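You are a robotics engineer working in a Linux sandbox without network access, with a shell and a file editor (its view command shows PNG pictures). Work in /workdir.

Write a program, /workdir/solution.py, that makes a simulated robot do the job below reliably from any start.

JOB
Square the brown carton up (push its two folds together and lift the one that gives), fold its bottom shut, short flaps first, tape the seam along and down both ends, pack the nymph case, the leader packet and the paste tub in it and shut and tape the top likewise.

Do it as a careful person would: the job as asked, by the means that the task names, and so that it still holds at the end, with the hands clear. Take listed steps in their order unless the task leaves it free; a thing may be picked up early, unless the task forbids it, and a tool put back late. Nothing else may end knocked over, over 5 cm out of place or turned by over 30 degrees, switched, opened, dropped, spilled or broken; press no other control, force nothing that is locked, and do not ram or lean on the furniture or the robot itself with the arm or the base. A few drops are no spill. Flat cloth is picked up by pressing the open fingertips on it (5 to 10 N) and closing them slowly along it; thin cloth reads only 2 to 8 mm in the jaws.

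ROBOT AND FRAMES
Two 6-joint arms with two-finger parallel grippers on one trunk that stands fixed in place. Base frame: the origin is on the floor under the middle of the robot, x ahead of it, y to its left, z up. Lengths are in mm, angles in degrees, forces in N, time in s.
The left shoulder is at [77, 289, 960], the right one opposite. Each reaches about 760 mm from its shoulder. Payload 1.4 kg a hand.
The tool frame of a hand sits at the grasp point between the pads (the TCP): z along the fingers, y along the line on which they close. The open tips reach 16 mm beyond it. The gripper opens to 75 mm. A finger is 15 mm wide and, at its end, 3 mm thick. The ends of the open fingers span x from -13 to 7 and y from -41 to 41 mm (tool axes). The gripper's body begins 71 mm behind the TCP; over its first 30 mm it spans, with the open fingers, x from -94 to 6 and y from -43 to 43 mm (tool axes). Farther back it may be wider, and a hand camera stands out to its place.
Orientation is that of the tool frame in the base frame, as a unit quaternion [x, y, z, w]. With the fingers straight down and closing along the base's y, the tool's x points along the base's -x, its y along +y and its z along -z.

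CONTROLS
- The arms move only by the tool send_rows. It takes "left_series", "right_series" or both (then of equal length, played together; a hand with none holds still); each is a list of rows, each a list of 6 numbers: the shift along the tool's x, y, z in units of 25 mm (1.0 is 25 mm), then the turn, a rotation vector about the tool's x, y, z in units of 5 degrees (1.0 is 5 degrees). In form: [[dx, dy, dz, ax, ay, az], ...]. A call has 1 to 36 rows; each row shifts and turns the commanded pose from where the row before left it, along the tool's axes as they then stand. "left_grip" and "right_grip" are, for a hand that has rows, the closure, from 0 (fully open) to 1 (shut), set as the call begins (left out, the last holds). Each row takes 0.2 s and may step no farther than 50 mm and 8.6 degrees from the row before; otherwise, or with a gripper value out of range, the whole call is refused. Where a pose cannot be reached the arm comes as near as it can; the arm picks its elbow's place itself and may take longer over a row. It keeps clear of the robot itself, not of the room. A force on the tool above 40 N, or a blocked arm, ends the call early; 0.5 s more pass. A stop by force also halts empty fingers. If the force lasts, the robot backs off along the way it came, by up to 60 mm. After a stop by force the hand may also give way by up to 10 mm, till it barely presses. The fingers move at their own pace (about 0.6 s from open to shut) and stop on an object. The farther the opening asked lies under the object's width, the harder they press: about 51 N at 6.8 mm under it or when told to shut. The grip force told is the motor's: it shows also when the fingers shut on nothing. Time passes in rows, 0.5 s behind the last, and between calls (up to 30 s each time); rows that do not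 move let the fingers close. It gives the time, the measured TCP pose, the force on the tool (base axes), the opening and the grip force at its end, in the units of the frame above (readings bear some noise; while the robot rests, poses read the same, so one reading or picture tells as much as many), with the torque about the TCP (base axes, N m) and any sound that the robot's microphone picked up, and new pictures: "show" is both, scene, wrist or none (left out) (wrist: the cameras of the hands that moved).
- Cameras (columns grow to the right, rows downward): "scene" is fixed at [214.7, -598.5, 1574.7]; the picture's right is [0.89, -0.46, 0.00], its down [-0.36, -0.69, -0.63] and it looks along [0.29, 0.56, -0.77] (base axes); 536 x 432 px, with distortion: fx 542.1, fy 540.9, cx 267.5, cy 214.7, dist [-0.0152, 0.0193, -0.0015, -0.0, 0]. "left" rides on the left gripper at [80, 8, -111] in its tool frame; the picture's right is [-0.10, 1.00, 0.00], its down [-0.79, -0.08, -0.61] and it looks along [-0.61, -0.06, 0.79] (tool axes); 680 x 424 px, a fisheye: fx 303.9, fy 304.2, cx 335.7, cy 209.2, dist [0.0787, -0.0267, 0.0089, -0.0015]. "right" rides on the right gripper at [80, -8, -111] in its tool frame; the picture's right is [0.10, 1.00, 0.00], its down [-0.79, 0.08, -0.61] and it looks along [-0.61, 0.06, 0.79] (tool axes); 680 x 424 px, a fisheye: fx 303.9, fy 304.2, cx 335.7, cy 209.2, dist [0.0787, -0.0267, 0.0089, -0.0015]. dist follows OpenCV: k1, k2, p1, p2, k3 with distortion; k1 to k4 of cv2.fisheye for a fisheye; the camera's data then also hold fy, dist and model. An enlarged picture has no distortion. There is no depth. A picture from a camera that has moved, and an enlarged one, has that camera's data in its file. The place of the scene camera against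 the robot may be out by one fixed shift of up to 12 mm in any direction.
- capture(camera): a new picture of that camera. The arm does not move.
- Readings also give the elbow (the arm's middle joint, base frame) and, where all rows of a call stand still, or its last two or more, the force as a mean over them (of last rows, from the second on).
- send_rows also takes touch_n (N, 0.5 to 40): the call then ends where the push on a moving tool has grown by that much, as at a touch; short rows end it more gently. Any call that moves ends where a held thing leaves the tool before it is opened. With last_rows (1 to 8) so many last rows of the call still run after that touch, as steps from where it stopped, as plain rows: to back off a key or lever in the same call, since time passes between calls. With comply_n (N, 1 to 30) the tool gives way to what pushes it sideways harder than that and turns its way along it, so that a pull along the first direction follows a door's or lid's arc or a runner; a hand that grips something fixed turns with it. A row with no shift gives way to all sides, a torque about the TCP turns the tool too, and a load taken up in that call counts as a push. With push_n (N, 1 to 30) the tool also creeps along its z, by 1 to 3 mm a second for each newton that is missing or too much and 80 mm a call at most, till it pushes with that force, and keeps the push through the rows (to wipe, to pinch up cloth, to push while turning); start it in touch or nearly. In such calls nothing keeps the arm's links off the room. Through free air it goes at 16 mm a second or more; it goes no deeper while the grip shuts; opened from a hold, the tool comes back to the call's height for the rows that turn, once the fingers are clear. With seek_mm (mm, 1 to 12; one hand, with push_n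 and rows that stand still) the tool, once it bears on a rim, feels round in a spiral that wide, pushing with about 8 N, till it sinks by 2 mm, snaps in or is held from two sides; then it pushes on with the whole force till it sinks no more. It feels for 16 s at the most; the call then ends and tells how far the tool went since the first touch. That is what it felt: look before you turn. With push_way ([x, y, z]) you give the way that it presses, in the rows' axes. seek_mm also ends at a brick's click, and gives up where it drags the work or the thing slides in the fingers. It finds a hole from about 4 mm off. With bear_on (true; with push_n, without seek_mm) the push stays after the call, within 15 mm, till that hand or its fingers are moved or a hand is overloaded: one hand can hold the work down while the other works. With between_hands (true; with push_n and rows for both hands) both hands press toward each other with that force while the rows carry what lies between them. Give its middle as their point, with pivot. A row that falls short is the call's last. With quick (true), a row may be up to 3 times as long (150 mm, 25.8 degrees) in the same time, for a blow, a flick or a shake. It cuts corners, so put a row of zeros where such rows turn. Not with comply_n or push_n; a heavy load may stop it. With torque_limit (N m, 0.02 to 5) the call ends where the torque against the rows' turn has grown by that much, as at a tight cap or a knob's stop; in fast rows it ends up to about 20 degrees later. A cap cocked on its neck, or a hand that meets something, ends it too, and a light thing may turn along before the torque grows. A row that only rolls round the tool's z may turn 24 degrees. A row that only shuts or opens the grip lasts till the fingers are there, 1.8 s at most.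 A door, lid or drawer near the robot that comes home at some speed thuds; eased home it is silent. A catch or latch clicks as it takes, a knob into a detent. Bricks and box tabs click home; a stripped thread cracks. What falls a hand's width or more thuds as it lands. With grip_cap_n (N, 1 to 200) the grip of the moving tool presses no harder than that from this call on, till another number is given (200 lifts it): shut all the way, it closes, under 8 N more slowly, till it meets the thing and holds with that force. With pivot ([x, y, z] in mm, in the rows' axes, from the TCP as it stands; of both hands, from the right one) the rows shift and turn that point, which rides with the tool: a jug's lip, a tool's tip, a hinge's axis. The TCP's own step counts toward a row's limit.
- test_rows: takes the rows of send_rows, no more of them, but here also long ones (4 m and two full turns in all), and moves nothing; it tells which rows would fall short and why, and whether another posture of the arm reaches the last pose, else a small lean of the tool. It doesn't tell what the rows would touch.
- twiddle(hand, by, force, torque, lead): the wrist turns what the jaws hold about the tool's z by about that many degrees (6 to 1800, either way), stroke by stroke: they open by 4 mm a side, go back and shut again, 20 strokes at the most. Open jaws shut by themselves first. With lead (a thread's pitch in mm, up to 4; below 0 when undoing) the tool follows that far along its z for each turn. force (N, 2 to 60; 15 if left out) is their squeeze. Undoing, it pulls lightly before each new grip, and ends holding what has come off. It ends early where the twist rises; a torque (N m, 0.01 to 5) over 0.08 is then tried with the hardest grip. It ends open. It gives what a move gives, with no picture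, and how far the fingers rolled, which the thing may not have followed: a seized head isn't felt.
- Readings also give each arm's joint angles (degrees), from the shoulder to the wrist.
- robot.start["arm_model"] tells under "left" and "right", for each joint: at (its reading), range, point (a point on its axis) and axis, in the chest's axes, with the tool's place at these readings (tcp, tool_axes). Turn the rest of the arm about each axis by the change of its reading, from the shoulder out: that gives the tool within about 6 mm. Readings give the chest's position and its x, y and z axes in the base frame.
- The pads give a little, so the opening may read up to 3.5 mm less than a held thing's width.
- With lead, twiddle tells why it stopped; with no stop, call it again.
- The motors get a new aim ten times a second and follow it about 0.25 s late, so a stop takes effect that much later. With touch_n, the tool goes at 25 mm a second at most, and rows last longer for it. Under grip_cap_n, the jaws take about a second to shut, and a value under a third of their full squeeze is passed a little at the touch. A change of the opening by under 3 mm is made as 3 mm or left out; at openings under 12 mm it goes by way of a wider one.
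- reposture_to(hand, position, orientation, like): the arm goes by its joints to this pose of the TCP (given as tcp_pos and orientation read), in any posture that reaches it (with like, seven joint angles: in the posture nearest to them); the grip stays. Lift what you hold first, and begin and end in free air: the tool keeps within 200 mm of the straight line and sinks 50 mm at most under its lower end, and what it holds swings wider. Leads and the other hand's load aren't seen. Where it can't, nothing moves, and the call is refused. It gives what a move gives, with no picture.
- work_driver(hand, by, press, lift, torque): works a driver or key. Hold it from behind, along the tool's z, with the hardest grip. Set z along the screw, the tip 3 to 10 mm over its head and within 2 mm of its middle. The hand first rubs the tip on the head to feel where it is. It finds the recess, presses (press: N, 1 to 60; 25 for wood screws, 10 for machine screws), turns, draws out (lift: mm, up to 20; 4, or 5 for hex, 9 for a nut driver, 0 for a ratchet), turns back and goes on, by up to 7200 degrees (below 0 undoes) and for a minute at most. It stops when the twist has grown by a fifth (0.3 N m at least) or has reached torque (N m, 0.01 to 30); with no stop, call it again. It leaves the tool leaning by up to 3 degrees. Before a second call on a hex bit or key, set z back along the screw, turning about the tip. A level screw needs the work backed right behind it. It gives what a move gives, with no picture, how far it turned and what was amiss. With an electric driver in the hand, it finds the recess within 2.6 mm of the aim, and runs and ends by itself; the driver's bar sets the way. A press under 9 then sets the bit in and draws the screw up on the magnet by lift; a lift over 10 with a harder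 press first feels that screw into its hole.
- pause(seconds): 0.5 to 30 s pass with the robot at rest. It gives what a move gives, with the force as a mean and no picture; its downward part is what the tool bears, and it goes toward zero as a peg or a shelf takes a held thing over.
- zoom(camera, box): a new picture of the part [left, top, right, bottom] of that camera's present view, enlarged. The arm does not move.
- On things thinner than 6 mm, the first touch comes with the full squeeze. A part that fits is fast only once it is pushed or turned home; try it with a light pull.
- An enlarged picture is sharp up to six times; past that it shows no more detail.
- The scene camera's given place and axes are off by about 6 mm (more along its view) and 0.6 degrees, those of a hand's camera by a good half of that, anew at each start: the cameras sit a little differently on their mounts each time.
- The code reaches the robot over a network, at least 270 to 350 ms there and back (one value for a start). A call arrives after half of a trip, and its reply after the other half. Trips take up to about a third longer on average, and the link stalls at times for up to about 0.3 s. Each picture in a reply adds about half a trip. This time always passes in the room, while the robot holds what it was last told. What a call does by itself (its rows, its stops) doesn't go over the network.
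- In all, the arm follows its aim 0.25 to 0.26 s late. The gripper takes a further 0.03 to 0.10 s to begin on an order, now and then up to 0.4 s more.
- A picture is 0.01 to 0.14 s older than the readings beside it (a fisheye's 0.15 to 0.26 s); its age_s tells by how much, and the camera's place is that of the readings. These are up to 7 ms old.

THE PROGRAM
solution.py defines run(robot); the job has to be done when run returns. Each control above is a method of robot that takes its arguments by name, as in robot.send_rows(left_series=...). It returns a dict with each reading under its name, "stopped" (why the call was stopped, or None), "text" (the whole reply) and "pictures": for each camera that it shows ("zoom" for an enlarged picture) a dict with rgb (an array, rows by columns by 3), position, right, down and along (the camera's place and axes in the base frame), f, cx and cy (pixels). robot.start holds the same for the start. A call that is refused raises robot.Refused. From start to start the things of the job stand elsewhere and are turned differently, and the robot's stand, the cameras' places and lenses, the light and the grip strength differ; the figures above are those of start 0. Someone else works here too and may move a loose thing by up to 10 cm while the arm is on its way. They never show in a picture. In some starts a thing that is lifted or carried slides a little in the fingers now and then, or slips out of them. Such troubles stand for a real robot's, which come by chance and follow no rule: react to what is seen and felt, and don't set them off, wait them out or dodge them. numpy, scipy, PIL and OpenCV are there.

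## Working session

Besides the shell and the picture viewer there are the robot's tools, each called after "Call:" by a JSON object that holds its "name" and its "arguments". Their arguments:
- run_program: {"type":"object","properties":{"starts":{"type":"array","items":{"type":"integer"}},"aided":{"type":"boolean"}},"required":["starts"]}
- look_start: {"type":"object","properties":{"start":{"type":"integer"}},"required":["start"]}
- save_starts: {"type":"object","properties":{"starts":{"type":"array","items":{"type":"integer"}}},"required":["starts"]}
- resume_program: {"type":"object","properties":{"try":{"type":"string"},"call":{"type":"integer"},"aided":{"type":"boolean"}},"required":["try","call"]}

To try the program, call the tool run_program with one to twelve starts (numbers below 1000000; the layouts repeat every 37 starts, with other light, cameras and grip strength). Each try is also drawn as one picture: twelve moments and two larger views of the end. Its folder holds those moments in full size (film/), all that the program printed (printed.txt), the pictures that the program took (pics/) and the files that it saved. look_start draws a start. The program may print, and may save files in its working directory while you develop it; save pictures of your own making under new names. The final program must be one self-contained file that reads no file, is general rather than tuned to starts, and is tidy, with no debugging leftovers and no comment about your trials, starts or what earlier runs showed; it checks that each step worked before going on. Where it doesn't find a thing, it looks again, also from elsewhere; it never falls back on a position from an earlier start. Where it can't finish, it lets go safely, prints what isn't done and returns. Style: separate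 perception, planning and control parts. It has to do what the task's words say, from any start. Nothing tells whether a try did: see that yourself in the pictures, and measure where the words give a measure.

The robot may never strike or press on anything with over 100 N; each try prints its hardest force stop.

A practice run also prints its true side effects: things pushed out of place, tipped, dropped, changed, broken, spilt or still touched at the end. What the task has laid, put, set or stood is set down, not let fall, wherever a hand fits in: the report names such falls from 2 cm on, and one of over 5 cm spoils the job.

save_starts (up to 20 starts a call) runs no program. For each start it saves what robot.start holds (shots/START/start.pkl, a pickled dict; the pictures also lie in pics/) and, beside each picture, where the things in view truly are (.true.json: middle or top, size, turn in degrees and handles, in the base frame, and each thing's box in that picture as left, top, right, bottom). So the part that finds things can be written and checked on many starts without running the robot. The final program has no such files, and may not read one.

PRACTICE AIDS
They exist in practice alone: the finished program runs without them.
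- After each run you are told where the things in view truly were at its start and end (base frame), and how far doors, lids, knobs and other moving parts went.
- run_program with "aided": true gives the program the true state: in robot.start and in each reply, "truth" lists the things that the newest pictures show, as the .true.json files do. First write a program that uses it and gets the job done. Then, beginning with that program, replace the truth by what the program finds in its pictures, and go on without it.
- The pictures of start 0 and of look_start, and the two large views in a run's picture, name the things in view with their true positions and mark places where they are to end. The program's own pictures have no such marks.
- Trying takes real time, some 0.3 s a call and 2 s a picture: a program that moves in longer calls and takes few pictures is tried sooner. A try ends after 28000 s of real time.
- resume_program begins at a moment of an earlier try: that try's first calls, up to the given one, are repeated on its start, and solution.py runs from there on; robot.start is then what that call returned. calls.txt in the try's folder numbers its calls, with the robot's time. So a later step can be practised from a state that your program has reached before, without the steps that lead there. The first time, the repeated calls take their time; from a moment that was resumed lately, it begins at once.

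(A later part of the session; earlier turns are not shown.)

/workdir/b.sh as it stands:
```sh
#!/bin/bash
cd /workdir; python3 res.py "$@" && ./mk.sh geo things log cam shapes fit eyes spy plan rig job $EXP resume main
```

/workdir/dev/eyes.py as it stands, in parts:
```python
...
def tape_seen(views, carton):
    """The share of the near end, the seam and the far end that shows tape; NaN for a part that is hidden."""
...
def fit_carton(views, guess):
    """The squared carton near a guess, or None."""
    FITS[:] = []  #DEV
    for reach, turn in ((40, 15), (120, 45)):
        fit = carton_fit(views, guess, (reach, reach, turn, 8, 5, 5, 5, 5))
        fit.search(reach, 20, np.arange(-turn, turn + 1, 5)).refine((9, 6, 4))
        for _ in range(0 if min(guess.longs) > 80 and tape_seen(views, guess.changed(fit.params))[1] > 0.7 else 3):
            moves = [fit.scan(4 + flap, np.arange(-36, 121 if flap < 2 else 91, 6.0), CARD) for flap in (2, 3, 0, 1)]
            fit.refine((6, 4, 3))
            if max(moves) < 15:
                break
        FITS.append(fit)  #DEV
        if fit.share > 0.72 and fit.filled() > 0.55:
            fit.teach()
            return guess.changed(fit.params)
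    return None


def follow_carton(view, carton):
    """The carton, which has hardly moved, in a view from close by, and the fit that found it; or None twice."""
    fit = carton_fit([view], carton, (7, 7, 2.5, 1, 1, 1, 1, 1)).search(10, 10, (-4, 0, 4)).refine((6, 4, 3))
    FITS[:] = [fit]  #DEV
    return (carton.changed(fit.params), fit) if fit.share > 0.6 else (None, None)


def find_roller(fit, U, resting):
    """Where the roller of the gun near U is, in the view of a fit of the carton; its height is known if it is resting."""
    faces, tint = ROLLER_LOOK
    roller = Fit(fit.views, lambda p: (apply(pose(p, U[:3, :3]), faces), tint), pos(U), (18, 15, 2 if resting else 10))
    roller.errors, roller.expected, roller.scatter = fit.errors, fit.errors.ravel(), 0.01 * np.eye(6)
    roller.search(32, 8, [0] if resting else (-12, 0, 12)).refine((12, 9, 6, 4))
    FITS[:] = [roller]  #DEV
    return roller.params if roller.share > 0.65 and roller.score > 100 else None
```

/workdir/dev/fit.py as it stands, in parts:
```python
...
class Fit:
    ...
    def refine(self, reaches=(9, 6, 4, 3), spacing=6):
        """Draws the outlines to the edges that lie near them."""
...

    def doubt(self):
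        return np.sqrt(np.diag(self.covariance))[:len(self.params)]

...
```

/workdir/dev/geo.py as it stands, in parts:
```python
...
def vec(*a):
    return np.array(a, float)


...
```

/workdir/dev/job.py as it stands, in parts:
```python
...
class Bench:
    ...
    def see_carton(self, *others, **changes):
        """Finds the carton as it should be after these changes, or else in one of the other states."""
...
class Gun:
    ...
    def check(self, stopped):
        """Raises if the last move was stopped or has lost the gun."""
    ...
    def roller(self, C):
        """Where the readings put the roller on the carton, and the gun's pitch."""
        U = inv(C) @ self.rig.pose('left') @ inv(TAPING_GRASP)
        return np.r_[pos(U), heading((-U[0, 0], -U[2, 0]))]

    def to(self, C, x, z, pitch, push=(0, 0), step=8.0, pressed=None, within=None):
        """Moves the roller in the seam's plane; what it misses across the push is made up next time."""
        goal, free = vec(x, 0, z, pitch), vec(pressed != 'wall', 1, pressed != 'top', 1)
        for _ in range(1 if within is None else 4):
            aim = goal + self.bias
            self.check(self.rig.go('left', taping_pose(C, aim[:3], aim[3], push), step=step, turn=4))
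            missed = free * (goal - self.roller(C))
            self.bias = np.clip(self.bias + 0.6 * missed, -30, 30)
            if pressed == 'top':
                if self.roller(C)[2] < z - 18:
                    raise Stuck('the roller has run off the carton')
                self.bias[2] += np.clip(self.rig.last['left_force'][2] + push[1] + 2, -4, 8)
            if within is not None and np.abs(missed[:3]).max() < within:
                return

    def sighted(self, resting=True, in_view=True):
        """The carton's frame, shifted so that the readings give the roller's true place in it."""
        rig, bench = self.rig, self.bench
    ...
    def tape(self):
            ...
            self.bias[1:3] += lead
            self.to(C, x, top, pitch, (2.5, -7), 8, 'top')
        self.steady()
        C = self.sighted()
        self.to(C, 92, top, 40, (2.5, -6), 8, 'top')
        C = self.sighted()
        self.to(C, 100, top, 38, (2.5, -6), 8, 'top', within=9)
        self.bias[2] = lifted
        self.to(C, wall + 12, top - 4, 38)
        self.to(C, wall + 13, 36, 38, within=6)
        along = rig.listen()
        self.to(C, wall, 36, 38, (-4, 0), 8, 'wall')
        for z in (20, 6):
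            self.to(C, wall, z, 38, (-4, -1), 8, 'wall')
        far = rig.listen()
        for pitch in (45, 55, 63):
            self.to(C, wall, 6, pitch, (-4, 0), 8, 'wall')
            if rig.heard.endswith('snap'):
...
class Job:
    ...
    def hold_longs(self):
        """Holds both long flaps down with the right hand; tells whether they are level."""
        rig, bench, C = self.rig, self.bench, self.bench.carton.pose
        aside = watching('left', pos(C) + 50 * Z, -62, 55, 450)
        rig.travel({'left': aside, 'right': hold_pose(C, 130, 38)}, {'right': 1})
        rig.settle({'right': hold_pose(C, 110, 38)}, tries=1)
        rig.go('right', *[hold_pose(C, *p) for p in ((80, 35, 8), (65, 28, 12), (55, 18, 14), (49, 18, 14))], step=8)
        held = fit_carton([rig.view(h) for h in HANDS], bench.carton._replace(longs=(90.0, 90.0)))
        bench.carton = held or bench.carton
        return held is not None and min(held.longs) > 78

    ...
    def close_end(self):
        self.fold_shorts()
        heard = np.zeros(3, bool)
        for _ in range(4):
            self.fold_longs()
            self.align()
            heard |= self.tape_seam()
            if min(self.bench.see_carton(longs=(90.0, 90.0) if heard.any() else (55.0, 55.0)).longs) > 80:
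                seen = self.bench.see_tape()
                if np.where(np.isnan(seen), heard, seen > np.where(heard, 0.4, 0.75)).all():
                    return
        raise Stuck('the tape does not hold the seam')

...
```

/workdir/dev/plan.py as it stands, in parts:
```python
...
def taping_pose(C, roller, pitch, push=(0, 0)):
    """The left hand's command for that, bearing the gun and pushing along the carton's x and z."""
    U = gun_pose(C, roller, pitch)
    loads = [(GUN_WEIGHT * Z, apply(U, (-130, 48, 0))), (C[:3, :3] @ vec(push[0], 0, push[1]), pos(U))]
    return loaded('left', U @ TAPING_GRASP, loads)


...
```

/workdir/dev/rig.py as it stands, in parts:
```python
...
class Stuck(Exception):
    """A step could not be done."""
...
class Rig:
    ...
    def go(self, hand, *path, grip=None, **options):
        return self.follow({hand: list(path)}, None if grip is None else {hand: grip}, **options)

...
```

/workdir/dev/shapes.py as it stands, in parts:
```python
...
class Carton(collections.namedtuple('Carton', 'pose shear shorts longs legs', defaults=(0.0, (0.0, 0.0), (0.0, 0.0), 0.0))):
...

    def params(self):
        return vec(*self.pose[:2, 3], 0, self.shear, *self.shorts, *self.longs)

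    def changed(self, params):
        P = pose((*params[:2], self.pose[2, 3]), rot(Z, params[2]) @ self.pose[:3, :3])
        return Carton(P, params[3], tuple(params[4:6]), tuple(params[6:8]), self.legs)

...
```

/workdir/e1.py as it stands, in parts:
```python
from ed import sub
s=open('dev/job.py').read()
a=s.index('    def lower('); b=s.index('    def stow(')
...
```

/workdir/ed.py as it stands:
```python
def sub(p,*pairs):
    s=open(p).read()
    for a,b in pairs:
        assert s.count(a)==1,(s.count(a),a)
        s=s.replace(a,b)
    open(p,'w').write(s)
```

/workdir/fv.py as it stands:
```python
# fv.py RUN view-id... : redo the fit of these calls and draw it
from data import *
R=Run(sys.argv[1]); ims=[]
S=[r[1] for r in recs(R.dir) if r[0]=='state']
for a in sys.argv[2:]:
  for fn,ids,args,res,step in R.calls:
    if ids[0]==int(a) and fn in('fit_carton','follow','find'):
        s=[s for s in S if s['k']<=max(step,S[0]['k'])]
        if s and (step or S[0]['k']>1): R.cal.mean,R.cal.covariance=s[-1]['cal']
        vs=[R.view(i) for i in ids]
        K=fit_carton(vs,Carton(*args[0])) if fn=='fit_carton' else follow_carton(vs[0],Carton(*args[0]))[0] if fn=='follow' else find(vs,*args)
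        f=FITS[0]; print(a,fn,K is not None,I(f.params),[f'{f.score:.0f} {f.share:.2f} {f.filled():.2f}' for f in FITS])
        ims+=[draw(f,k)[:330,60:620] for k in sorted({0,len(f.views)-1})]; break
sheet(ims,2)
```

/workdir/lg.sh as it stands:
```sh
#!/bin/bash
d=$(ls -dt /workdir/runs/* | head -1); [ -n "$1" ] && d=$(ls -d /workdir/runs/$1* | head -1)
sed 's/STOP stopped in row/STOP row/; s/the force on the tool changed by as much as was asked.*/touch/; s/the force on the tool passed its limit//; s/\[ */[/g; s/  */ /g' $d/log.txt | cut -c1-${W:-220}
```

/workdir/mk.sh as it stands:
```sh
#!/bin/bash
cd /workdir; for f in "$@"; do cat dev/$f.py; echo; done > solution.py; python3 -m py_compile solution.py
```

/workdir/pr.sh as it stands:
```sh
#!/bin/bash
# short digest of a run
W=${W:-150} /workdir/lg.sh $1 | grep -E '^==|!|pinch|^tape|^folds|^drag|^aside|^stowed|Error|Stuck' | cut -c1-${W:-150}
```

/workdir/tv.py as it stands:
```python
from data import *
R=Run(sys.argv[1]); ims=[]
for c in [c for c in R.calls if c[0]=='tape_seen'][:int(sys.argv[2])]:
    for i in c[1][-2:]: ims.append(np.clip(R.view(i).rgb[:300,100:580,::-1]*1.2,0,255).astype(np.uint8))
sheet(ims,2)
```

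View /workdir/view/a.png

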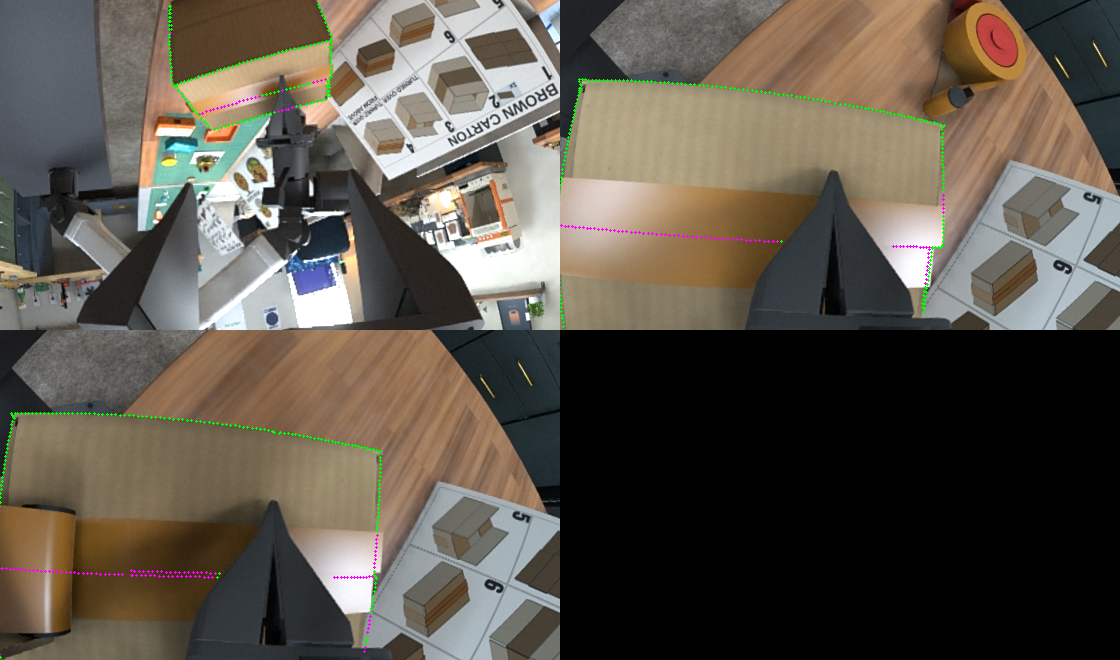

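```bash
cd /workdir && export OMP_NUM_THREADS=1 && python3 - <<'E'
from ed import sub
sub('dev/shapes.py',('''    def params(self):''','''    def shut(self):
        return min(self.longs) > 78

    def params(self):'''))
sub('dev/fit.py',('''    def doubt(self):''','''    def fix(self, index, values):
        self.params[index] = self.guess[index] = values
        self.spread[index] = 0.01
        return self

    def doubt(self):'''))
sub('dev/eyes.py',('''        for _ in range(0 if min(guess.longs) > 80 and tape_seen(views, guess.changed(fit.params))[1] > 0.7 else 3):
''','''        taped = guess.shut() and tape_seen(views, guess.changed(fit.params))[1] > 0.7
        for _ in range(0 if taped else 3):
'''),('''        FITS.append(fit)  #DEV
''','''        if taped or guess.changed(fit.params).shut():
            fit.fix(slice(4, 8), (98, 98, 90, 90)).refine((4, 3))
        FITS.append(fit)  #DEV
'''),("(7, 7, 2.5, 1, 1, 1, 1, 1)","(7, 7, 2.5, 1, 0.01, 0.01, 0.01, 0.01)"),
("roller.share > 0.65 and","roller.share > 0.62 and"))
sub('dev/job.py',("held is not None and min(held.longs) > 78","held is not None and held.shut()"),
("            if min(self.bench.see_carton(longs=(90.0, 90.0) if heard.any() else (55.0, 55.0)).longs) > 80:","            if self.bench.see_carton(longs=(90.0, 90.0) if heard.any() else (55.0, 55.0)).shut():"),
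('''        goal, free = vec(x, 0, z, pitch), vec(pressed != 'wall', 1, pressed != 'top', 1)
        for _ in range(1 if within is None else 4):
            aim = goal + self.bias
            self.check(self.rig.go('left', taping_pose(C, aim[:3], aim[3], push), step=step, turn=4))
            missed = free * (goal - self.roller(C))
            self.bias = np.clip(self.bias + 0.6 * missed, -30, 30)
            if pressed == 'top':
                if self.roller(C)[2] < z - 18:
                    raise Stuck('the roller has run off the carton')
                self.bias[2] += np.clip(self.rig.last['left_force'][2] + push[1] + 2, -4, 8)
            if within is not None and np.abs(missed[:3]).max() < within:
                return
''','''        goal, free = vec(x, 0, z, pitch), vec(pressed != 'wall', 1, pressed != 'top', 1)
        for _ in range(1 if within is None else 5):
            aim = goal + self.bias
            self.check(self.rig.go('left', taping_pose(C, aim[:3], aim[3], push), step=step, turn=4))
            missed = goal - self.roller(C)
            if np.abs((1 - free) * missed).max() > 22:
                raise Stuck('the roller has run off the carton')
            self.bias = np.clip(self.bias + 0.6 * free * missed, -35, 35)
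            if pressed == 'top':
                self.bias[2] += np.clip(self.rig.last['left_force'][2] + push[1] + 2, -4, 8)
            if within is None or np.abs(free * missed)[:3].max() < within:
                return
        if np.abs(free * missed)[:3].max() > 2 * within + 3:
            raise Stuck('the roller is held up')
'''),
("        self.to(C, wall + 12, top - 4, 38)\n","        self.to(C, wall + 10, top + 4, 38, within=7)\n"))
E
python3 fv.py 084 15 19 21 48 53; ./b.sh 083 4@571 9
```

```text
15 fit_carton True 380,41,1,4,98,98,90,90 ['807 0.84 0.92']
19 fit_carton True 380,38,-1,2,98,98,90,90 ['828 0.88 0.87']
21 fit_carton True 387,34,-1,4,98,98,90,90 ['824 0.86 0.92']
53 follow False 385,42,0,2,85,84,91,84 ['367 0.57 0.91']
083_start10 ['228', '571.2', 's', 'send_rows']
```

Call:
{"name": "resume_program", "arguments": {"try": "083_start10", "call": 228, "aided": true}}

```text
start 10: the program ran to its end; ended at 1303 s after 343 calls; force stops 0; side effects: none; picture: runs/085_start10/film.png
truly, at the start (base frame, mm): nymph case middle [603.0, -208.0, 743.0], turned 153.0 degrees; brown carton inside top [395.0, 180.0, 803.0], turned -90.0 degrees; leader packet middle [381.0, -120.0, 744.0], turned 108.0 degrees; paste tub middle [294.0, -128.0, 746.0], turned -130.0 degrees; brown carton left bottom flap middle [358.0, 210.0, 738.0], turned to 0.0 degrees (shut 90.0, open 0.0); brown carton front bottom flap middle [354.0, 180.0, 732.0], turned to 0.0 degrees (shut 90.0, open 0.0); brown carton left wall middle [435.0, 210.0, 738.0], turned to 2.0 degrees (shut 90.0, open 0.0); brown carton back bottom flap middle [354.0, 40.0, 741.0], turned to 0.0 degrees (shut 90.0, open 0.0); brown carton back wall middle [435.0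, 40.0, 741.0], turned to 178.0 degrees (shut 90.0, open 0.0); brown carton left top flap middle [512.0, 210.0, 738.0], turned to 0.0 degrees (shut 90.0, open 0.0); brown carton front top flap middle [516.0, 180.0, 732.0], turned to 0.0 degrees (shut 90.0, open 0.0); red tape gun middle [454.0, 415.0, 759.0], turned 0.0 degrees; brown carton back top flap middle [516.0, 40.0, 741.0], turned to 0.0 degrees (shut 90.0, open 0.0); scrap tray middle [460.0, -355.0, 741.0], turned -87.0 degrees; carton leaflet middle [699.0, 110.0, 863.0], turned -90.0 degrees
truly, at the end (base frame, mm): brown carton middle [340.0, 97.0, 777.0], turned 34.0 degrees; scrap tray middle [460.0, -355.0, 741.0], turned -87.0 degrees; red tape gun middle [447.0, 414.0, 759.0], turned 1.0 degrees; spool nut middle [460.0, -555.0, 775.0], turned -90.0 degrees; reel spool middle [460.0, -555.0, 759.0], turned -130.0 degrees; reel frame middle [466.0, -555.0, 754.0], turned -90.0 degrees; brown carton front top flap middle [360.0, 67.0, 823.0], turned to 90.6 degrees (shut 90.0, open 0.0); brown carton right top flap middle [439.0, 76.0, 817.0], turned to 94.2 degrees (shut 90.0, open 0.0); brown carton right wall middle [467.0, 97.0, 777.0], turned to 87.5 degrees (shut 90.0, open 0.0); brown carton left wall middle [300.0, -19.0, 777.0], turned to 87.5 degrees (shut 90.0, open 0.0); brown carton left top flap middle [327.0, 2.0, 811.0], turned to 102.9 degrees (shut 90.0, open 0.0); brown carton front bottom flap middle [360.0, 67.0, 732.0], turned to 90.0 degrees (shut 90.0, open 0.0); brown carton back top flap middle [406.0, 11.0, 823.0], turned to 89.8 degrees (shut 90.0, open 0.0)
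truly, parts that move: brown carton left bottom flap turns from 90 (shut) to 0 (open) degrees: 0 at the start, 0 to 97.6 on the way, 89.7 at the end; brown carton front bottom flap turns from 90 (shut) to 0 (open) degrees: 0 at the start, 0 to 90.6 on the way, 90 at the end; brown carton left wall turns from 90 (shut) to 0 (open) degrees: 2 at the start, 2 to 87.6 on the way, 87.5 at the end; brown carton back bottom flap turns from 90 (shut) to 0 (open) degrees: 0 at the start, 0 to 90.1 on the way, 90 at the end; brown carton back wall turns from 90 (shut) to 0 (open) degrees: 178 at the start, 92.4 to 178 on the way, 92.5 at the end; brown carton left top flap turns from 90 (shut) to 0 (open) degrees: 0 at the start, 0 to 168.9 on the way, 102.9 at the end; brown carton front top flap turns from 90 (shut) to 0 (open) degrees: 0 at the start, -11.3 to 90.7 on the way, 90.6 at the end; brown carton back top flap turns from 90 (shut) to 0 (open) degrees: 0 at the start, -11.4 to 89.8 on the way, 89.8 at the end
```

```bash
cd /workdir; ./pr.sh; W=170 ./lg.sh | grep -E 'roller' | tail -12; python3 tv.py 085 2
```

```text
== 4 shut and tape the bottom
tape rip | | ripripripripriprip, ripriprip | riprip | snap 55
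tape seen [100. 100. 100.] ['109,112', '81,94', '48,51']
== 5 turn the carton over
pinch 2.5
== 6 pack the items
stowed nymph case 0,54,-19
stowed leader packet 1,-42,2
stowed paste tub -1,46,3
== 7 shut and tape the top
tape riprip | rip | ripripripriprip, ripripripriprip | ripriprip | snap, ripsnap 55
tape seen [100. 100. 100.] ['101,111', '87,100', '77,86']
== 8 put the tape gun back
== done
 > roller pred 74,11,60 seen 73,11,60 true 72,7,59 [261 0.75 0.81]
 > roller pred -110,16,115 seen - true -105,6,108 [671 0.96 0.98]
 > roller pred -84,2,84 seen -79,-5,84 true -77,-8,79 [250 0.88 0.37]
 > roller pred -82,-2,60 seen -81,-5,63 true -79,-7,59 [253 0.93 0.36]
 > roller pred -68,-3,60 seen -68,-3,61 true -65,-4,60 [199 0.69 0.33]
 > roller pred -40,1,60 seen - true -39,-1,59 [205 0.62 0.31]
 > roller pred -16,-3,60 seen - true -16,-5,59 [39 0.49 0.40]
 > roller pred 12,1,60 seen - true 15,1,59 [503 0.95 0.98]
 > roller pred 39,-1,60 seen - true 41,1,60 [493 0.94 0.95]
 > roller pred 45,-1,60 seen - true 49,-1,60 [452 0.89 0.93]
 > roller pred 56,0,60 seen 61,9,59 true 60,1,59 [210 0.71 0.70]
 > roller pred 77,6,60 seen 77,7,60 true 76,-2,59 [240 0.76 0.75]
```

View /workdir/view/a.png

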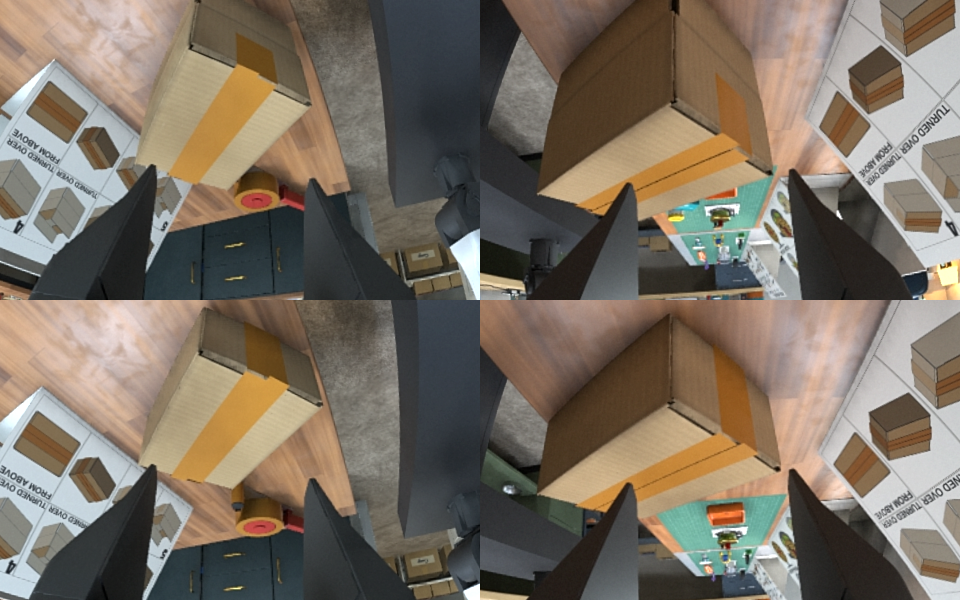

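```bash
cd /workdir && ./b.sh - 0 9
```

```text
(no output)
```

Call:
{"name": "run_program", "arguments": {"starts": [37,40,54,71,55,59], "aided": true}}

```text
start 37: the program crashed; ended at 903 s after 405 calls; force stops 1, the hardest at 40 N; side effects: swap carton front bottom is still touched; swap gun is still touched; picture: runs/086_start37/film.png
truly, at the start (base frame, mm): brown carton middle [535.0, 80.0, 732.0], turned -90.0 degrees; nymph case middle [622.0, -329.0, 743.0], turned -147.0 degrees; brown carton inside top [495.0, 80.0, 803.0], turned -90.0 degrees; leader packet middle [481.0, -345.0, 744.0], turned 33.0 degrees; paste tub middle [418.0, -247.0, 746.0], turned 153.0 degrees; brown carton left bottom flap middle [458.0, 110.0, 738.0], turned to 0.0 degrees (shut 90.0, open 0.0); brown carton front bottom flap middle [454.0, 80.0, 732.0], turned to 0.0 degrees (shut 90.0, open 0.0); brown carton back bottom flap middle [454.0, -60.0, 741.0], turned to 0.0 degrees (shut 90.0, open 0.0); brown carton left wall middle [535.0, 110.0, 738.0], turned to 2.0 degrees (shut 90.0, open 0.0); brown carton right bottom flap middle [458.0, -90.0, 734.0], turned to -0.0 degrees (shut 90.0, open 0.0); brown carton back wall middle [535.0, -60.0, 741.0], turned to 178.0 degrees (shut 90.0, open 0.0); spool nut middle [560.0, -655.0, 775.0], turned -90.0 degrees; reel spool middle [560.0, -655.0, 759.0], turned -130.0 degrees; brown carton right wall middle [535.0, -90.0, 734.0], turned to 2.0 degrees (shut 90.0, open 0.0); scrap tray middle [560.0, -455.0, 741.0], turned -87.0 degrees; reel frame middle [566.0, -655.0, 754.0], turned -90.0 degrees
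truly, at the end (base frame, mm): brown carton middle [427.0, 83.0, 846.0], turned -147.0 degrees; nymph case middle [517.0, -379.0, 743.0], turned -154.0 degrees; brown carton inside top [466.0, 23.0, 886.0], turned -147.0 degrees; leader packet middle [406.0, -335.0, 744.0], turned -8.0 degrees; paste tub middle [415.0, -500.0, 746.0], turned 106.0 degrees; brown carton front bottom flap middle [446.0, 53.0, 892.0], turned to 90.6 degrees (shut 90.0, open 0.0); brown carton left bottom flap middle [518.0, 59.0, 883.0], turned to 98.1 degrees (shut 90.0, open 0.0); brown carton back bottom flap middle [480.0, -11.0, 893.0], turned to 89.3 degrees (shut 90.0, open 0.0); red tape gun middle [394.0, -41.0, 1041.0], turned 110.0 degrees; brown carton left wall middle [549.0, 76.0, 846.0], turned to 87.2 degrees (shut 90.0, open 0.0); brown carton right bottom flap middle [408.0, -16.0, 887.0], turned to 91.8 degrees (shut 90.0, open 0.0); brown carton back wall middle [499.0, -41.0, 846.0], turned to 92.8 degrees (shut 90.0, open 0.0); brown carton right wall middle [378.0, -34.0, 846.0], turned to 87.2 degrees (shut 90.0, open 0.0); brown carton front top flap middle [427.0, 83.0, 765.0], turned to 0.7 degrees (shut 90.0, open 0.0); brown carton left top flap middle [549.0, 76.0, 769.0], turned to 0.9 degrees (shut 90.0, open 0.0); brown carton right top flap middle [378.0, -34.0, 769.0], turned to 0.0 degrees (shut 90.0, open 0.0)
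truly, parts that move: brown carton left bottom flap turns from 90 (shut) to 0 (open) degrees: 0 at the start, 0 to 162.4 on the way, 98.1 at the end; brown carton front bottom flap turns from 90 (shut) to 0 (open) degrees: 0 at the start, -5.1 to 90.6 on the way, 90.6 at the end; brown carton back bottom flap turns from 90 (shut) to 0 (open) degrees: 0 at the start, -19.1 to 90.4 on the way, 89.3 at the end; brown carton left wall turns from 90 (shut) to 0 (open) degrees: 2 at the start, 2 to 135 on the way, 87.2 at the end; brown carton right bottom flap turns from 90 (shut) to 0 (open) degrees: -0 at the start, -0 to 149.3 on the way, 91.8 at the end; brown carton back wall turns from 90 (shut) to 0 (open) degrees: 178 at the start, 45 to 178 on the way, 92.8 at the end; brown carton right wall turns from 90 (shut) to 0 (open) degrees: 2 at the start, 2 to 135 on the way, 87.2 at the end; brown carton left top flap turns from 90 (shut) to 0 (open) degrees: 0 at the start, 0 to 1.8 on the way, 0.9 at the end
failed shut and tape the bottom the tape gun was stopped
Traceback (most recent call last):
  File "solution.py", line 2392, in run
    if LAST>8: job.withdraw()
               ~~~~~~~~~~~~^^
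  File "solution.py", line 2350, in withdraw
    self.gun.put_down()
    ~~~~~~~~~~~~~~~~~^^
  File "solution.py", line 1984, in put_down
    self.carry(*[self.bearing(up(self.ready, height), TAPING_GRASP) for height in (185, 20)])
    ~~~~~~~~~~^^^^^^^^^^^^^^^^^^^^^^^^^^^^^^^^^^^^^^^^^^^^^^^^^^^^^^^^^^^^^^^^^^^^^^^^^^^^^^^
  File "solution.py", line 1864, in carry
    self.check(self.rig.go('left', *by_joints('left', self.rig.aim('left'), T), step=20, turn=6))
    ~~~~~~~~~~^^^^^^^^^^^^^^^^^^^^^^^^^^^^^^^^^^^^^^^^^^^^^^^^^^^^^^^^^^^^^^^^^^^^^^^^^^^^^^^^^^^
  File "solution.py", line 1827, in check
    raise Stuck('the tape gun was stopped')
<run_path>.Stuck: the tape gun was stopped

start 40: the program ran to its end; ended at 1352 s after 585 calls; force stops 0; side effects: none; picture: runs/086_start40/film.png
truly, at the start (base frame, mm): brown carton middle [372.0, 325.0, 732.0], turned -79.0 degrees; nymph case middle [582.0, -89.0, 743.0], turned 87.0 degrees; brown carton inside top [333.0, 317.0, 803.0], turned -79.0 degrees; leader packet middle [324.0, -5.0, 744.0], turned 12.0 degrees; paste tub middle [255.0, -86.0, 746.0], turned -126.0 degrees; spool nut middle [410.0, -455.0, 775.0], turned -90.0 degrees; reel spool middle [410.0, -455.0, 759.0], turned -130.0 degrees; reel frame middle [416.0, -455.0, 754.0], turned -90.0 degrees; scrap tray middle [410.0, -255.0, 741.0], turned -87.0 degrees; brook reel leaflet middle [649.0, -455.0, 863.0], turned -90.0 degrees; brown carton left bottom flap middle [290.0, 339.0, 738.0], turned to 0.0 degrees (shut 90.0, open 0.0); brown carton front bottom flap middle [292.0, 309.0, 732.0], turned to 0.0 degrees (shut 90.0, open 0.0); brown carton left wall middle [366.0, 354.0, 738.0], turned to 2.0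 degrees (shut 90.0, open 0.0); brown carton back bottom flap middle [320.0, 172.0, 741.0], turned to 0.0 degrees (shut 90.0, open 0.0); brown carton back wall middle [399.0, 187.0, 741.0], turned to 178.0 degrees (shut 90.0, open 0.0); brown carton right bottom flap middle [329.0, 143.0, 734.0], turned to -0.0 degrees (shut 90.0, open 0.0)
truly, at the end (base frame, mm): brown carton middle [309.0, 127.0, 777.0], turned 39.0 degrees; brown carton inside top [355.0, 71.0, 738.0], turned 39.0 degrees; spool nut middle [410.0, -454.0, 775.0], turned -91.0 degrees; reel spool middle [410.0, -454.0, 759.0], turned -130.0 degrees; reel frame middle [416.0, -455.0, 754.0], turned -91.0 degrees; scrap tray middle [410.0, -255.0, 741.0], turned -87.0 degrees; red tape gun middle [431.0, 529.0, 759.0], turned 0.0 degrees; brown carton front top flap middle [332.0, 99.0, 823.0], turned to 90.4 degrees (shut 90.0, open 0.0); brown carton right top flap middle [410.0, 114.0, 816.0], turned to 95.1 degrees (shut 90.0, open 0.0); brown carton right wall middle [436.0, 138.0, 777.0], turned to 87.2 degrees (shut 90.0, open 0.0); brook reel leaflet middle [649.0, -455.0, 863.0], turned -90.0 degrees; brown carton back top flap middle [383.0, 47.0, 823.0], turned to 90.5 degrees (shut 90.0, open 0.0); brown carton left top flap middle [305.0, 32.0, 814.0], turned to 98.4 degrees (shut 90.0, open 0.0); brown carton front bottom flap middle [332.0, 99.0, 732.0], turned to 90.0 degrees (shut 90.0, open 0.0); carton leaflet middle [633.0, 234.0, 863.0], turned -92.0 degrees
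truly, parts that move: brown carton left bottom flap turns from 90 (shut) to 0 (open) degrees: 0 at the start, 0 to 148.9 on the way, 89.7 at the end; brown carton front bottom flap turns from 90 (shut) to 0 (open) degrees: 0 at the start, -3.2 to 90.4 on the way, 90 at the end; brown carton left wall turns from 90 (shut) to 0 (open) degrees: 2 at the start, 2 to 135 on the way, 87.2 at the end; brown carton back bottom flap turns from 90 (shut) to 0 (open) degrees: 0 at the start, -17.9 to 90.5 on the way, 90 at the end; brown carton back wall turns from 90 (shut) to 0 (open) degrees: 178 at the start, 45 to 178 on the way, 92.8 at the end; brown carton right bottom flap turns from 90 (shut) to 0 (open) degrees: -0 at the start, -0 to 165.3 on the way, 97.1 at the end; brown carton left top flap turns from 90 (shut) to 0 (open) degrees: 0 at the start, 0 to 162.4 on the way, 98.4 at the end; brown carton front top flap turns from 90 (shut) to 0 (open) degrees: 0 at the start, -13.3 to 90.6 on the way, 90.4 at the end

start 54: the program ran to its end; ended at 1276 s after 562 calls; force stops 0; side effects: none; picture: runs/086_start54/film.png
truly, at the start (base frame, mm): brown carton middle [389.0, 40.0, 732.0], turned 87.0 degrees; nymph case middle [508.0, -248.0, 743.0], turned -73.0 degrees; brown carton inside top [428.0, 38.0, 803.0], turned 87.0 degrees; leader packet middle [371.0, -201.0, 744.0], turned 71.0 degrees; paste tub middle [310.0, -293.0, 746.0], turned -174.0 degrees; brown carton left top flap middle [310.0, 14.0, 738.0], turned to 0.0 degrees (shut 90.0, open 0.0); brown carton front top flap middle [308.0, 44.0, 732.0], turned to 0.0 degrees (shut 90.0, open 0.0); brown carton left wall middle [387.0, 10.0, 738.0], turned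 to 2.0 degrees (shut 90.0, open 0.0); brown carton back top flap middle [315.0, 184.0, 741.0], turned to 0.0 degrees (shut 90.0, open 0.0); brown carton back wall middle [396.0, 180.0, 741.0], turned to 178.0 degrees (shut 90.0, open 0.0); brown carton right top flap middle [320.0, 214.0, 734.0], turned to -0.0 degrees (shut 90.0, open 0.0); brown carton left bottom flap middle [465.0, 6.0, 738.0], turned to 0.0 degrees (shut 90.0, open 0.0); brown carton front bottom flap middle [470.0, 36.0, 732.0], turned to 0.0 degrees (shut 90.0, open 0.0); brown carton right wall middle [398.0, 210.0, 734.0], turned to 2.0 degrees (shut 90.0, open 0.0); brown carton back bottom flap middle [477.0, 175.0, 741.0], turned to 0.0 degrees (shut 90.0, open 0.0); scrap tray middle [460.0, -405.0, 741.0], turned -87.0 degrees
truly, at the end (base frame, mm): brown carton middle [314.0, 103.0, 777.0], turned 36.0 degrees; scrap tray middle [460.0, -405.0, 741.0], turned -87.0 degrees; red tape gun middle [492.0, 357.0, 759.0], turned -2.0 degrees; spool nut middle [460.0, -605.0, 775.0], turned -90.0 degrees; reel spool middle [460.0, -605.0, 759.0], turned -130.0 degrees; brown carton front top flap middle [335.0, 75.0, 823.0], turned to 90.6 degrees (shut 90.0, open 0.0); reel frame middle [466.0, -605.0, 754.0], turned -90.0 degrees; brown carton right top flap middle [413.0, 86.0, 817.0], turned to 93.9 degrees (shut 90.0, open 0.0); brown carton right wall middle [441.0, 108.0, 777.0], turned to 87.2 degrees (shut 90.0, open 0.0); brown carton back top flap middle [383.0, 20.0, 823.0], turned to 90.4 degrees (shut 90.0, open 0.0); brown carton front bottom flap middle [335.0, 75.0, 732.0], turned to 90.0 degrees (shut 90.0, open 0.0); brown carton left wall middle [277.0, -13.0, 777.0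], turned to 87.2 degrees (shut 90.0, open 0.0); brown carton left top flap middle [304.0, 9.0, 811.0], turned to 102.7 degrees (shut 90.0, open 0.0)
truly, parts that move: brown carton left top flap turns from 90 (shut) to 0 (open) degrees: 0 at the start, -0.9 to 168.9 on the way, 102.7 at the end; brown carton front top flap turns from 90 (shut) to 0 (open) degrees: 0 at the start, -11.9 to 90.7 on the way, 90.6 at the end; brown carton left wall turns from 90 (shut) to 0 (open) degrees: 2 at the start, 2 to 135 on the way, 87.2 at the end; brown carton back top flap turns from 90 (shut) to 0 (open) degrees: 0 at the start, -12.1 to 90.4 on the way, 90.4 at the end; brown carton back wall turns from 90 (shut) to 0 (open) degrees: 178 at the start, 45 to 178 on the way, 92.8 at the end; brown carton right top flap turns from 90 (shut) to 0 (open) degrees: -0 at the start, -1.4 to 155.2 on the way, 93.9 at the end; brown carton left bottom flap turns from 90 (shut) to 0 (open) degrees: 0 at the start, 0 to 159.7 on the way, 89.7 at the end; brown carton front bottom flap turns from 90 (shut) to 0 (open) degrees: 0 at the start, -4 to 90.5 on the way, 90 at the end

start 71: the program ran to its end; ended at 201 s after 99 calls; force stops 0; side effects: none; picture: runs/086_start71/film.png
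truly, at the start (base frame, mm): nymph case middle [733.0, -157.0, 743.0], turned -100.0 degrees; brown carton inside top [477.0, 252.0, 803.0], turned -88.0 degrees; leader packet middle [545.0, -88.0, 744.0], turned 62.0 degrees; paste tub middle [456.0, -47.0, 746.0], turned -73.0 degrees; brown carton left bottom flap middle [438.0, 280.0, 738.0], turned to 0.0 degrees (shut 90.0, open 0.0); brown carton front bottom flap middle [436.0, 250.0, 732.0], turned to 0.0 degrees (shut 90.0, open 0.0); spool nut middle [560.0, -455.0, 775.0], turned -90.0 degrees; brown carton left wall middle [516.0, 283.0, 738.0], turned to 2.0 degrees (shut 90.0, open 0.0); reel spool middle [560.0, -455.0, 759.0], turned -130.0 degrees; brown carton back bottom flap middle [441.0, 110.0, 741.0], turned to 0.0 degrees (shut 90.0, open 0.0); reel frame middle [566.0, -455.0, 754.0], turned -90.0 degrees; brown carton right bottom flap middle [447.0, 80.0, 734.0], turned to -0.0 degrees (shut 90.0, open 0.0); brown carton back wall middle [523.0, 114.0, 741.0], turned to 178.0 degrees (shut 90.0, open 0.0); brown carton left top flap middle [593.0, 287.0, 738.0], turned to 0.0 degrees (shut 90.0, open 0.0); brown carton front top flap middle [598.0, 257.0, 732.0], turned to 0.0 degrees (shut 90.0, open 0.0); brown carton right wall middle [524.0, 83.0, 734.0], turned to 2.0 degrees (shut 90.0, open 0.0)
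truly, at the end (base frame, mm): nymph case middle [535.0, -151.0, 758.0], turned -95.0 degrees; brown carton inside top [477.0, 252.0, 803.0], turned -88.0 degrees; leader packet middle [426.0, -481.0, 744.0], turned -26.0 degrees; paste tub middle [414.0, -581.0, 746.0], turned 127.0 degrees; brown carton left bottom flap middle [438.0, 280.0, 738.0], turned to 0.0 degrees (shut 90.0, open 0.0); brown carton front bottom flap middle [436.0, 250.0, 732.0], turned to 0.0 degrees (shut 90.0, open 0.0); spool nut middle [560.0, -455.0, 775.0], turned -90.0 degrees; brown carton left wall middle [516.0, 283.0, 738.0], turned to 2.0 degrees (shut 90.0, open 0.0); reel spool middle [560.0, -455.0, 759.0], turned -130.0 degrees; reel frame middle [566.0, -455.0, 754.0], turned -90.0 degrees; brown carton back bottom flap middle [441.0, 110.0, 741.0], turned to 0.0 degrees (shut 90.0, open 0.0); scrap tray middle [560.0, -256.0, 741.0], turned -87.0 degrees; brown carton left top flap middle [593.0, 287.0, 738.0], turned to 0.0 degrees (shut 90.0, open 0.0); red tape gun middle [569.0, 525.0, 759.0], turned -9.0 degrees
truly, parts that move: brown carton left bottom flap turns from 90 (shut) to 0 (open) degrees: 0 at the start, 0 to 0 on the way, 0 at the end; brown carton front bottom flap turns from 90 (shut) to 0 (open) degrees: 0 at the start, 0 to 0 on the way, 0 at the end; brown carton left wall turns from 90 (shut) to 0 (open) degrees: 2 at the start, 2 to 2 on the way, 2 at the end; brown carton back bottom flap turns from 90 (shut) to 0 (open) degrees: 0 at the start, 0 to 0 on the way, 0 at the end; brown carton right bottom flap turns from 90 (shut) to 0 (open) degrees: -0 at the start, -0 to -0 on the way, -0 at the end; brown carton back wall turns from 90 (shut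) to 0 (open) degrees: 178 at the start, 178 to 178 on the way, 178 at the end; brown carton left top flap turns from 90 (shut) to 0 (open) degrees: 0 at the start, 0 to 0 on the way, 0 at the end; brown carton front top flap turns from 90 (shut) to 0 (open) degrees: 0 at the start, 0 to 0 on the way, 0 at the end
failed make room for the carton the nymph case is not to be seen

start 55: the program ran to its end; ended at 1339 s after 586 calls; force stops 0; side effects: none; picture: runs/086_start55/film.png
truly, at the start (base frame, mm): brown carton middle [380.0, 105.0, 732.0], turned -86.0 degrees; nymph case middle [532.0, -246.0, 743.0], turned -132.0 degrees; brown carton inside top [340.0, 103.0, 803.0], turned -86.0 degrees; leader packet middle [309.0, -317.0, 744.0], turned -77.0 degrees; paste tub middle [360.0, -214.0, 746.0], turned 132.0 degrees; brown carton right bottom flap middle [314.0, -69.0, 734.0], turned to -0.0 degrees (shut 90.0, open 0.0); brown carton left bottom flap middle [300.0, 130.0, 738.0], turned to 0.0 degrees (shut 90.0, open 0.0); brown carton left wall middle [378.0, 135.0, 738.0], turned to 2.0 degrees (shut 90.0, open 0.0); brown carton front bottom flap middle [298.0, 100.0, 732.0], turned to 0.0 degrees (shut 90.0, open 0.0); brown carton back bottom flap middle [308.0, -40.0, 741.0], turned to 0.0 degrees (shut 90.0, open 0.0); brown carton back wall middle [389.0, -34.0, 741.0], turned to 178.0 degrees (shut 90.0, open 0.0); brown carton left top flap middle [455.0, 140.0, 738.0], turned to 0.0 degrees (shut 90.0, open 0.0); brown carton back top flap middle [470.0, -29.0, 741.0], turned to 0.0 degrees (shut 90.0, open 0.0); brown carton front top flap middle [461.0, 111.0, 732.0], turned to 0.0 degrees (shut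 90.0, open 0.0); scrap tray middle [460.0, -455.0, 741.0], turned -87.0 degrees; red tape gun middle [536.0, 331.0, 759.0], turned 4.0 degrees
truly, at the end (base frame, mm): brown carton middle [349.0, 98.0, 777.0], turned 34.0 degrees; scrap tray middle [460.0, -455.0, 741.0], turned -87.0 degrees; spool nut middle [460.0, -655.0, 775.0], turned -90.0 degrees; reel spool middle [460.0, -655.0, 759.0], turned -130.0 degrees; brown carton front top flap middle [369.0, 69.0, 823.0], turned to 90.5 degrees (shut 90.0, open 0.0); reel frame middle [466.0, -655.0, 754.0], turned -90.0 degrees; red tape gun middle [540.0, 331.0, 759.0], turned 1.0 degrees; brown carton right top flap middle [448.0, 77.0, 815.0], turned to 95.9 degrees (shut 90.0, open 0.0); brown carton right wall middle [476.0, 98.0, 777.0], turned to 87.2 degrees (shut 90.0, open 0.0); brown carton left wall middle [308.0, -17.0, 777.0], turned to 87.2 degrees (shut 90.0, open 0.0); brown carton left top flap middle [336.0, 4.0, 813.0], turned to 100.0 degrees (shut 90.0, open 0.0); brown carton front bottom flap middle [369.0, 69.0, 732.0], turned to 90.0 degrees (shut 90.0, open 0.0); brown carton back top flap middle [415.0, 13.0, 823.0], turned to 90.5 degrees (shut 90.0, open 0.0); brown carton back wall middle [435.0, -17.0, 777.0], turned to 92.8 degrees (shut 90.0, open 0.0)
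truly, parts that move: brown carton right bottom flap turns from 90 (shut) to 0 (open) degrees: -0 at the start, -0 to 164.4 on the way, 96.8 at the end; brown carton left bottom flap turns from 90 (shut) to 0 (open) degrees: 0 at the start, 0 to 150.5 on the way, 89.7 at the end; brown carton left wall turns from 90 (shut) to 0 (open) degrees: 2 at the start, 2 to 135 on the way, 87.2 at the end; brown carton front bottom flap turns from 90 (shut) to 0 (open) degrees: 0 at the start, -3 to 90.4 on the way, 90 at the end; brown carton back bottom flap turns from 90 (shut) to 0 (open) degrees: 0 at the start, -16.2 to 90.5 on the way, 90 at the end; brown carton back wall turns from 90 (shut) to 0 (open) degrees: 178 at the start, 45 to 178 on the way, 92.8 at the end; brown carton left top flap turns from 90 (shut) to 0 (open) degrees: 0 at the start, 0 to 164.8 on the way, 100 at the end; brown carton back top flap turns from 90 (shut) to 0 (open) degrees: 0 at the start, -13.1 to 90.5 on the way, 90.5 at the end

start 59: the program ran to its end; ended at 1074 s after 478 calls; force stops 0; side effects: none; picture: runs/086_start59/film.png
truly, at the start (base frame, mm): nymph case middle [711.0, -124.0, 743.0], turned 111.0 degrees; brown carton inside top [405.0, 308.0, 803.0], turned -105.0 degrees; leader packet middle [546.0, -87.0, 744.0], turned -126.0 degrees; paste tub middle [410.0, -60.0, 746.0], turned 59.0 degrees; spool nut middle [510.0, -455.0, 775.0], turned -90.0 degrees; reel spool middle [510.0, -455.0, 759.0], turned -130.0 degrees; reel frame middle [516.0, -455.0, 754.0], turned -90.0 degrees; brown carton left bottom flap middle [377.0, 348.0, 738.0], turned to 0.0 degrees (shut 90.0, open 0.0); brown carton front bottom flap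 middle [365.0, 320.0, 732.0], turned to 0.0 degrees (shut 90.0, open 0.0); brown carton back bottom flap middle [328.0, 185.0, 741.0], turned to 0.0 degrees (shut 90.0, open 0.0); brown carton left wall middle [451.0, 327.0, 738.0], turned to 2.0 degrees (shut 90.0, open 0.0); scrap tray middle [510.0, -255.0, 741.0], turned -87.0 degrees; brown carton right bottom flap middle [324.0, 155.0, 734.0], turned to -0.0 degrees (shut 90.0, open 0.0); brown carton back wall middle [406.0, 163.0, 741.0], turned to 178.0 degrees (shut 90.0, open 0.0); brown carton right wall middle [398.0, 134.0, 734.0], turned to 2.0 degrees (shut 90.0, open 0.0); brown carton left top flap middle [526.0, 306.0, 738.0], turned to 0.0 degrees (shut 90.0, open 0.0)
truly, at the end (base frame, mm): brown carton middle [361.0, 91.0, 777.0], turned 33.0 degrees; nymph case middle [389.0, 46.0, 748.0], turned -55.0 degrees; leader packet middle [417.0, 7.0, 776.0], turned -56.0 degrees; paste tub middle [366.0, -547.0, 746.0], turned -10.0 degrees; red tape gun middle [444.0, 417.0, 759.0], turned -62.0 degrees; brown carton front top flap middle [360.0, 93.0, 859.0], turned to -1.5 degrees (shut 90.0, open 0.0); spool nut middle [510.0, -455.0, 775.0], turned -90.0 degrees; reel spool middle [510.0, -455.0, 759.0], turned -130.0 degrees; reel frame middle [516.0, -455.0, 754.0], turned -90.0 degrees; scrap tray middle [510.0, -255.0, 741.0], turned -87.0 degrees; brown carton right top flap middle [487.0, 88.0, 856.0], turned to 0.0 degrees (shut 90.0, open 0.0); brown carton left top flap middle [317.0, -22.0, 856.0], turned to 1.2 degrees (shut 90.0, open 0.0); brown carton back top flap middle [443.0, -27.0, 861.0], turned to -1.4 degrees (shut 90.0, open 0.0); brown carton right wall middle [488.0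, 87.0, 778.0], turned to 87.6 degrees (shut 90.0, open 0.0); brown carton left wall middle [317.0, -23.0, 778.0], turned to 87.6 degrees (shut 90.0, open 0.0)
truly, parts that move: brown carton left bottom flap turns from 90 (shut) to 0 (open) degrees: 0 at the start, 0 to 163.9 on the way, 95.7 at the end; brown carton front bottom flap turns from 90 (shut) to 0 (open) degrees: 0 at the start, -7 to 90.7 on the way, 90.5 at the end; brown carton back bottom flap turns from 90 (shut) to 0 (open) degrees: 0 at the start, -17.1 to 89.7 on the way, 89.2 at the end; brown carton left wall turns from 90 (shut) to 0 (open) degrees: 2 at the start, 2 to 135 on the way, 87.6 at the end; brown carton right bottom flap turns from 90 (shut) to 0 (open) degrees: -0 at the start, -0 to 165.2 on the way, 97.4 at the end; brown carton back wall turns from 90 (shut) to 0 (open) degrees: 178 at the start, 45 to 178 on the way, 92.4 at the end; brown carton right wall turns from 90 (shut) to 0 (open) degrees: 2 at the start, 2 to 135 on the way, 87.6 at the end; brown carton left top flap turns from 90 (shut) to 0 (open) degrees: 0 at the start, 0 to 2.9 on the way, 1.2 at the end
failed pack the items the paste tub could not be picked up
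```

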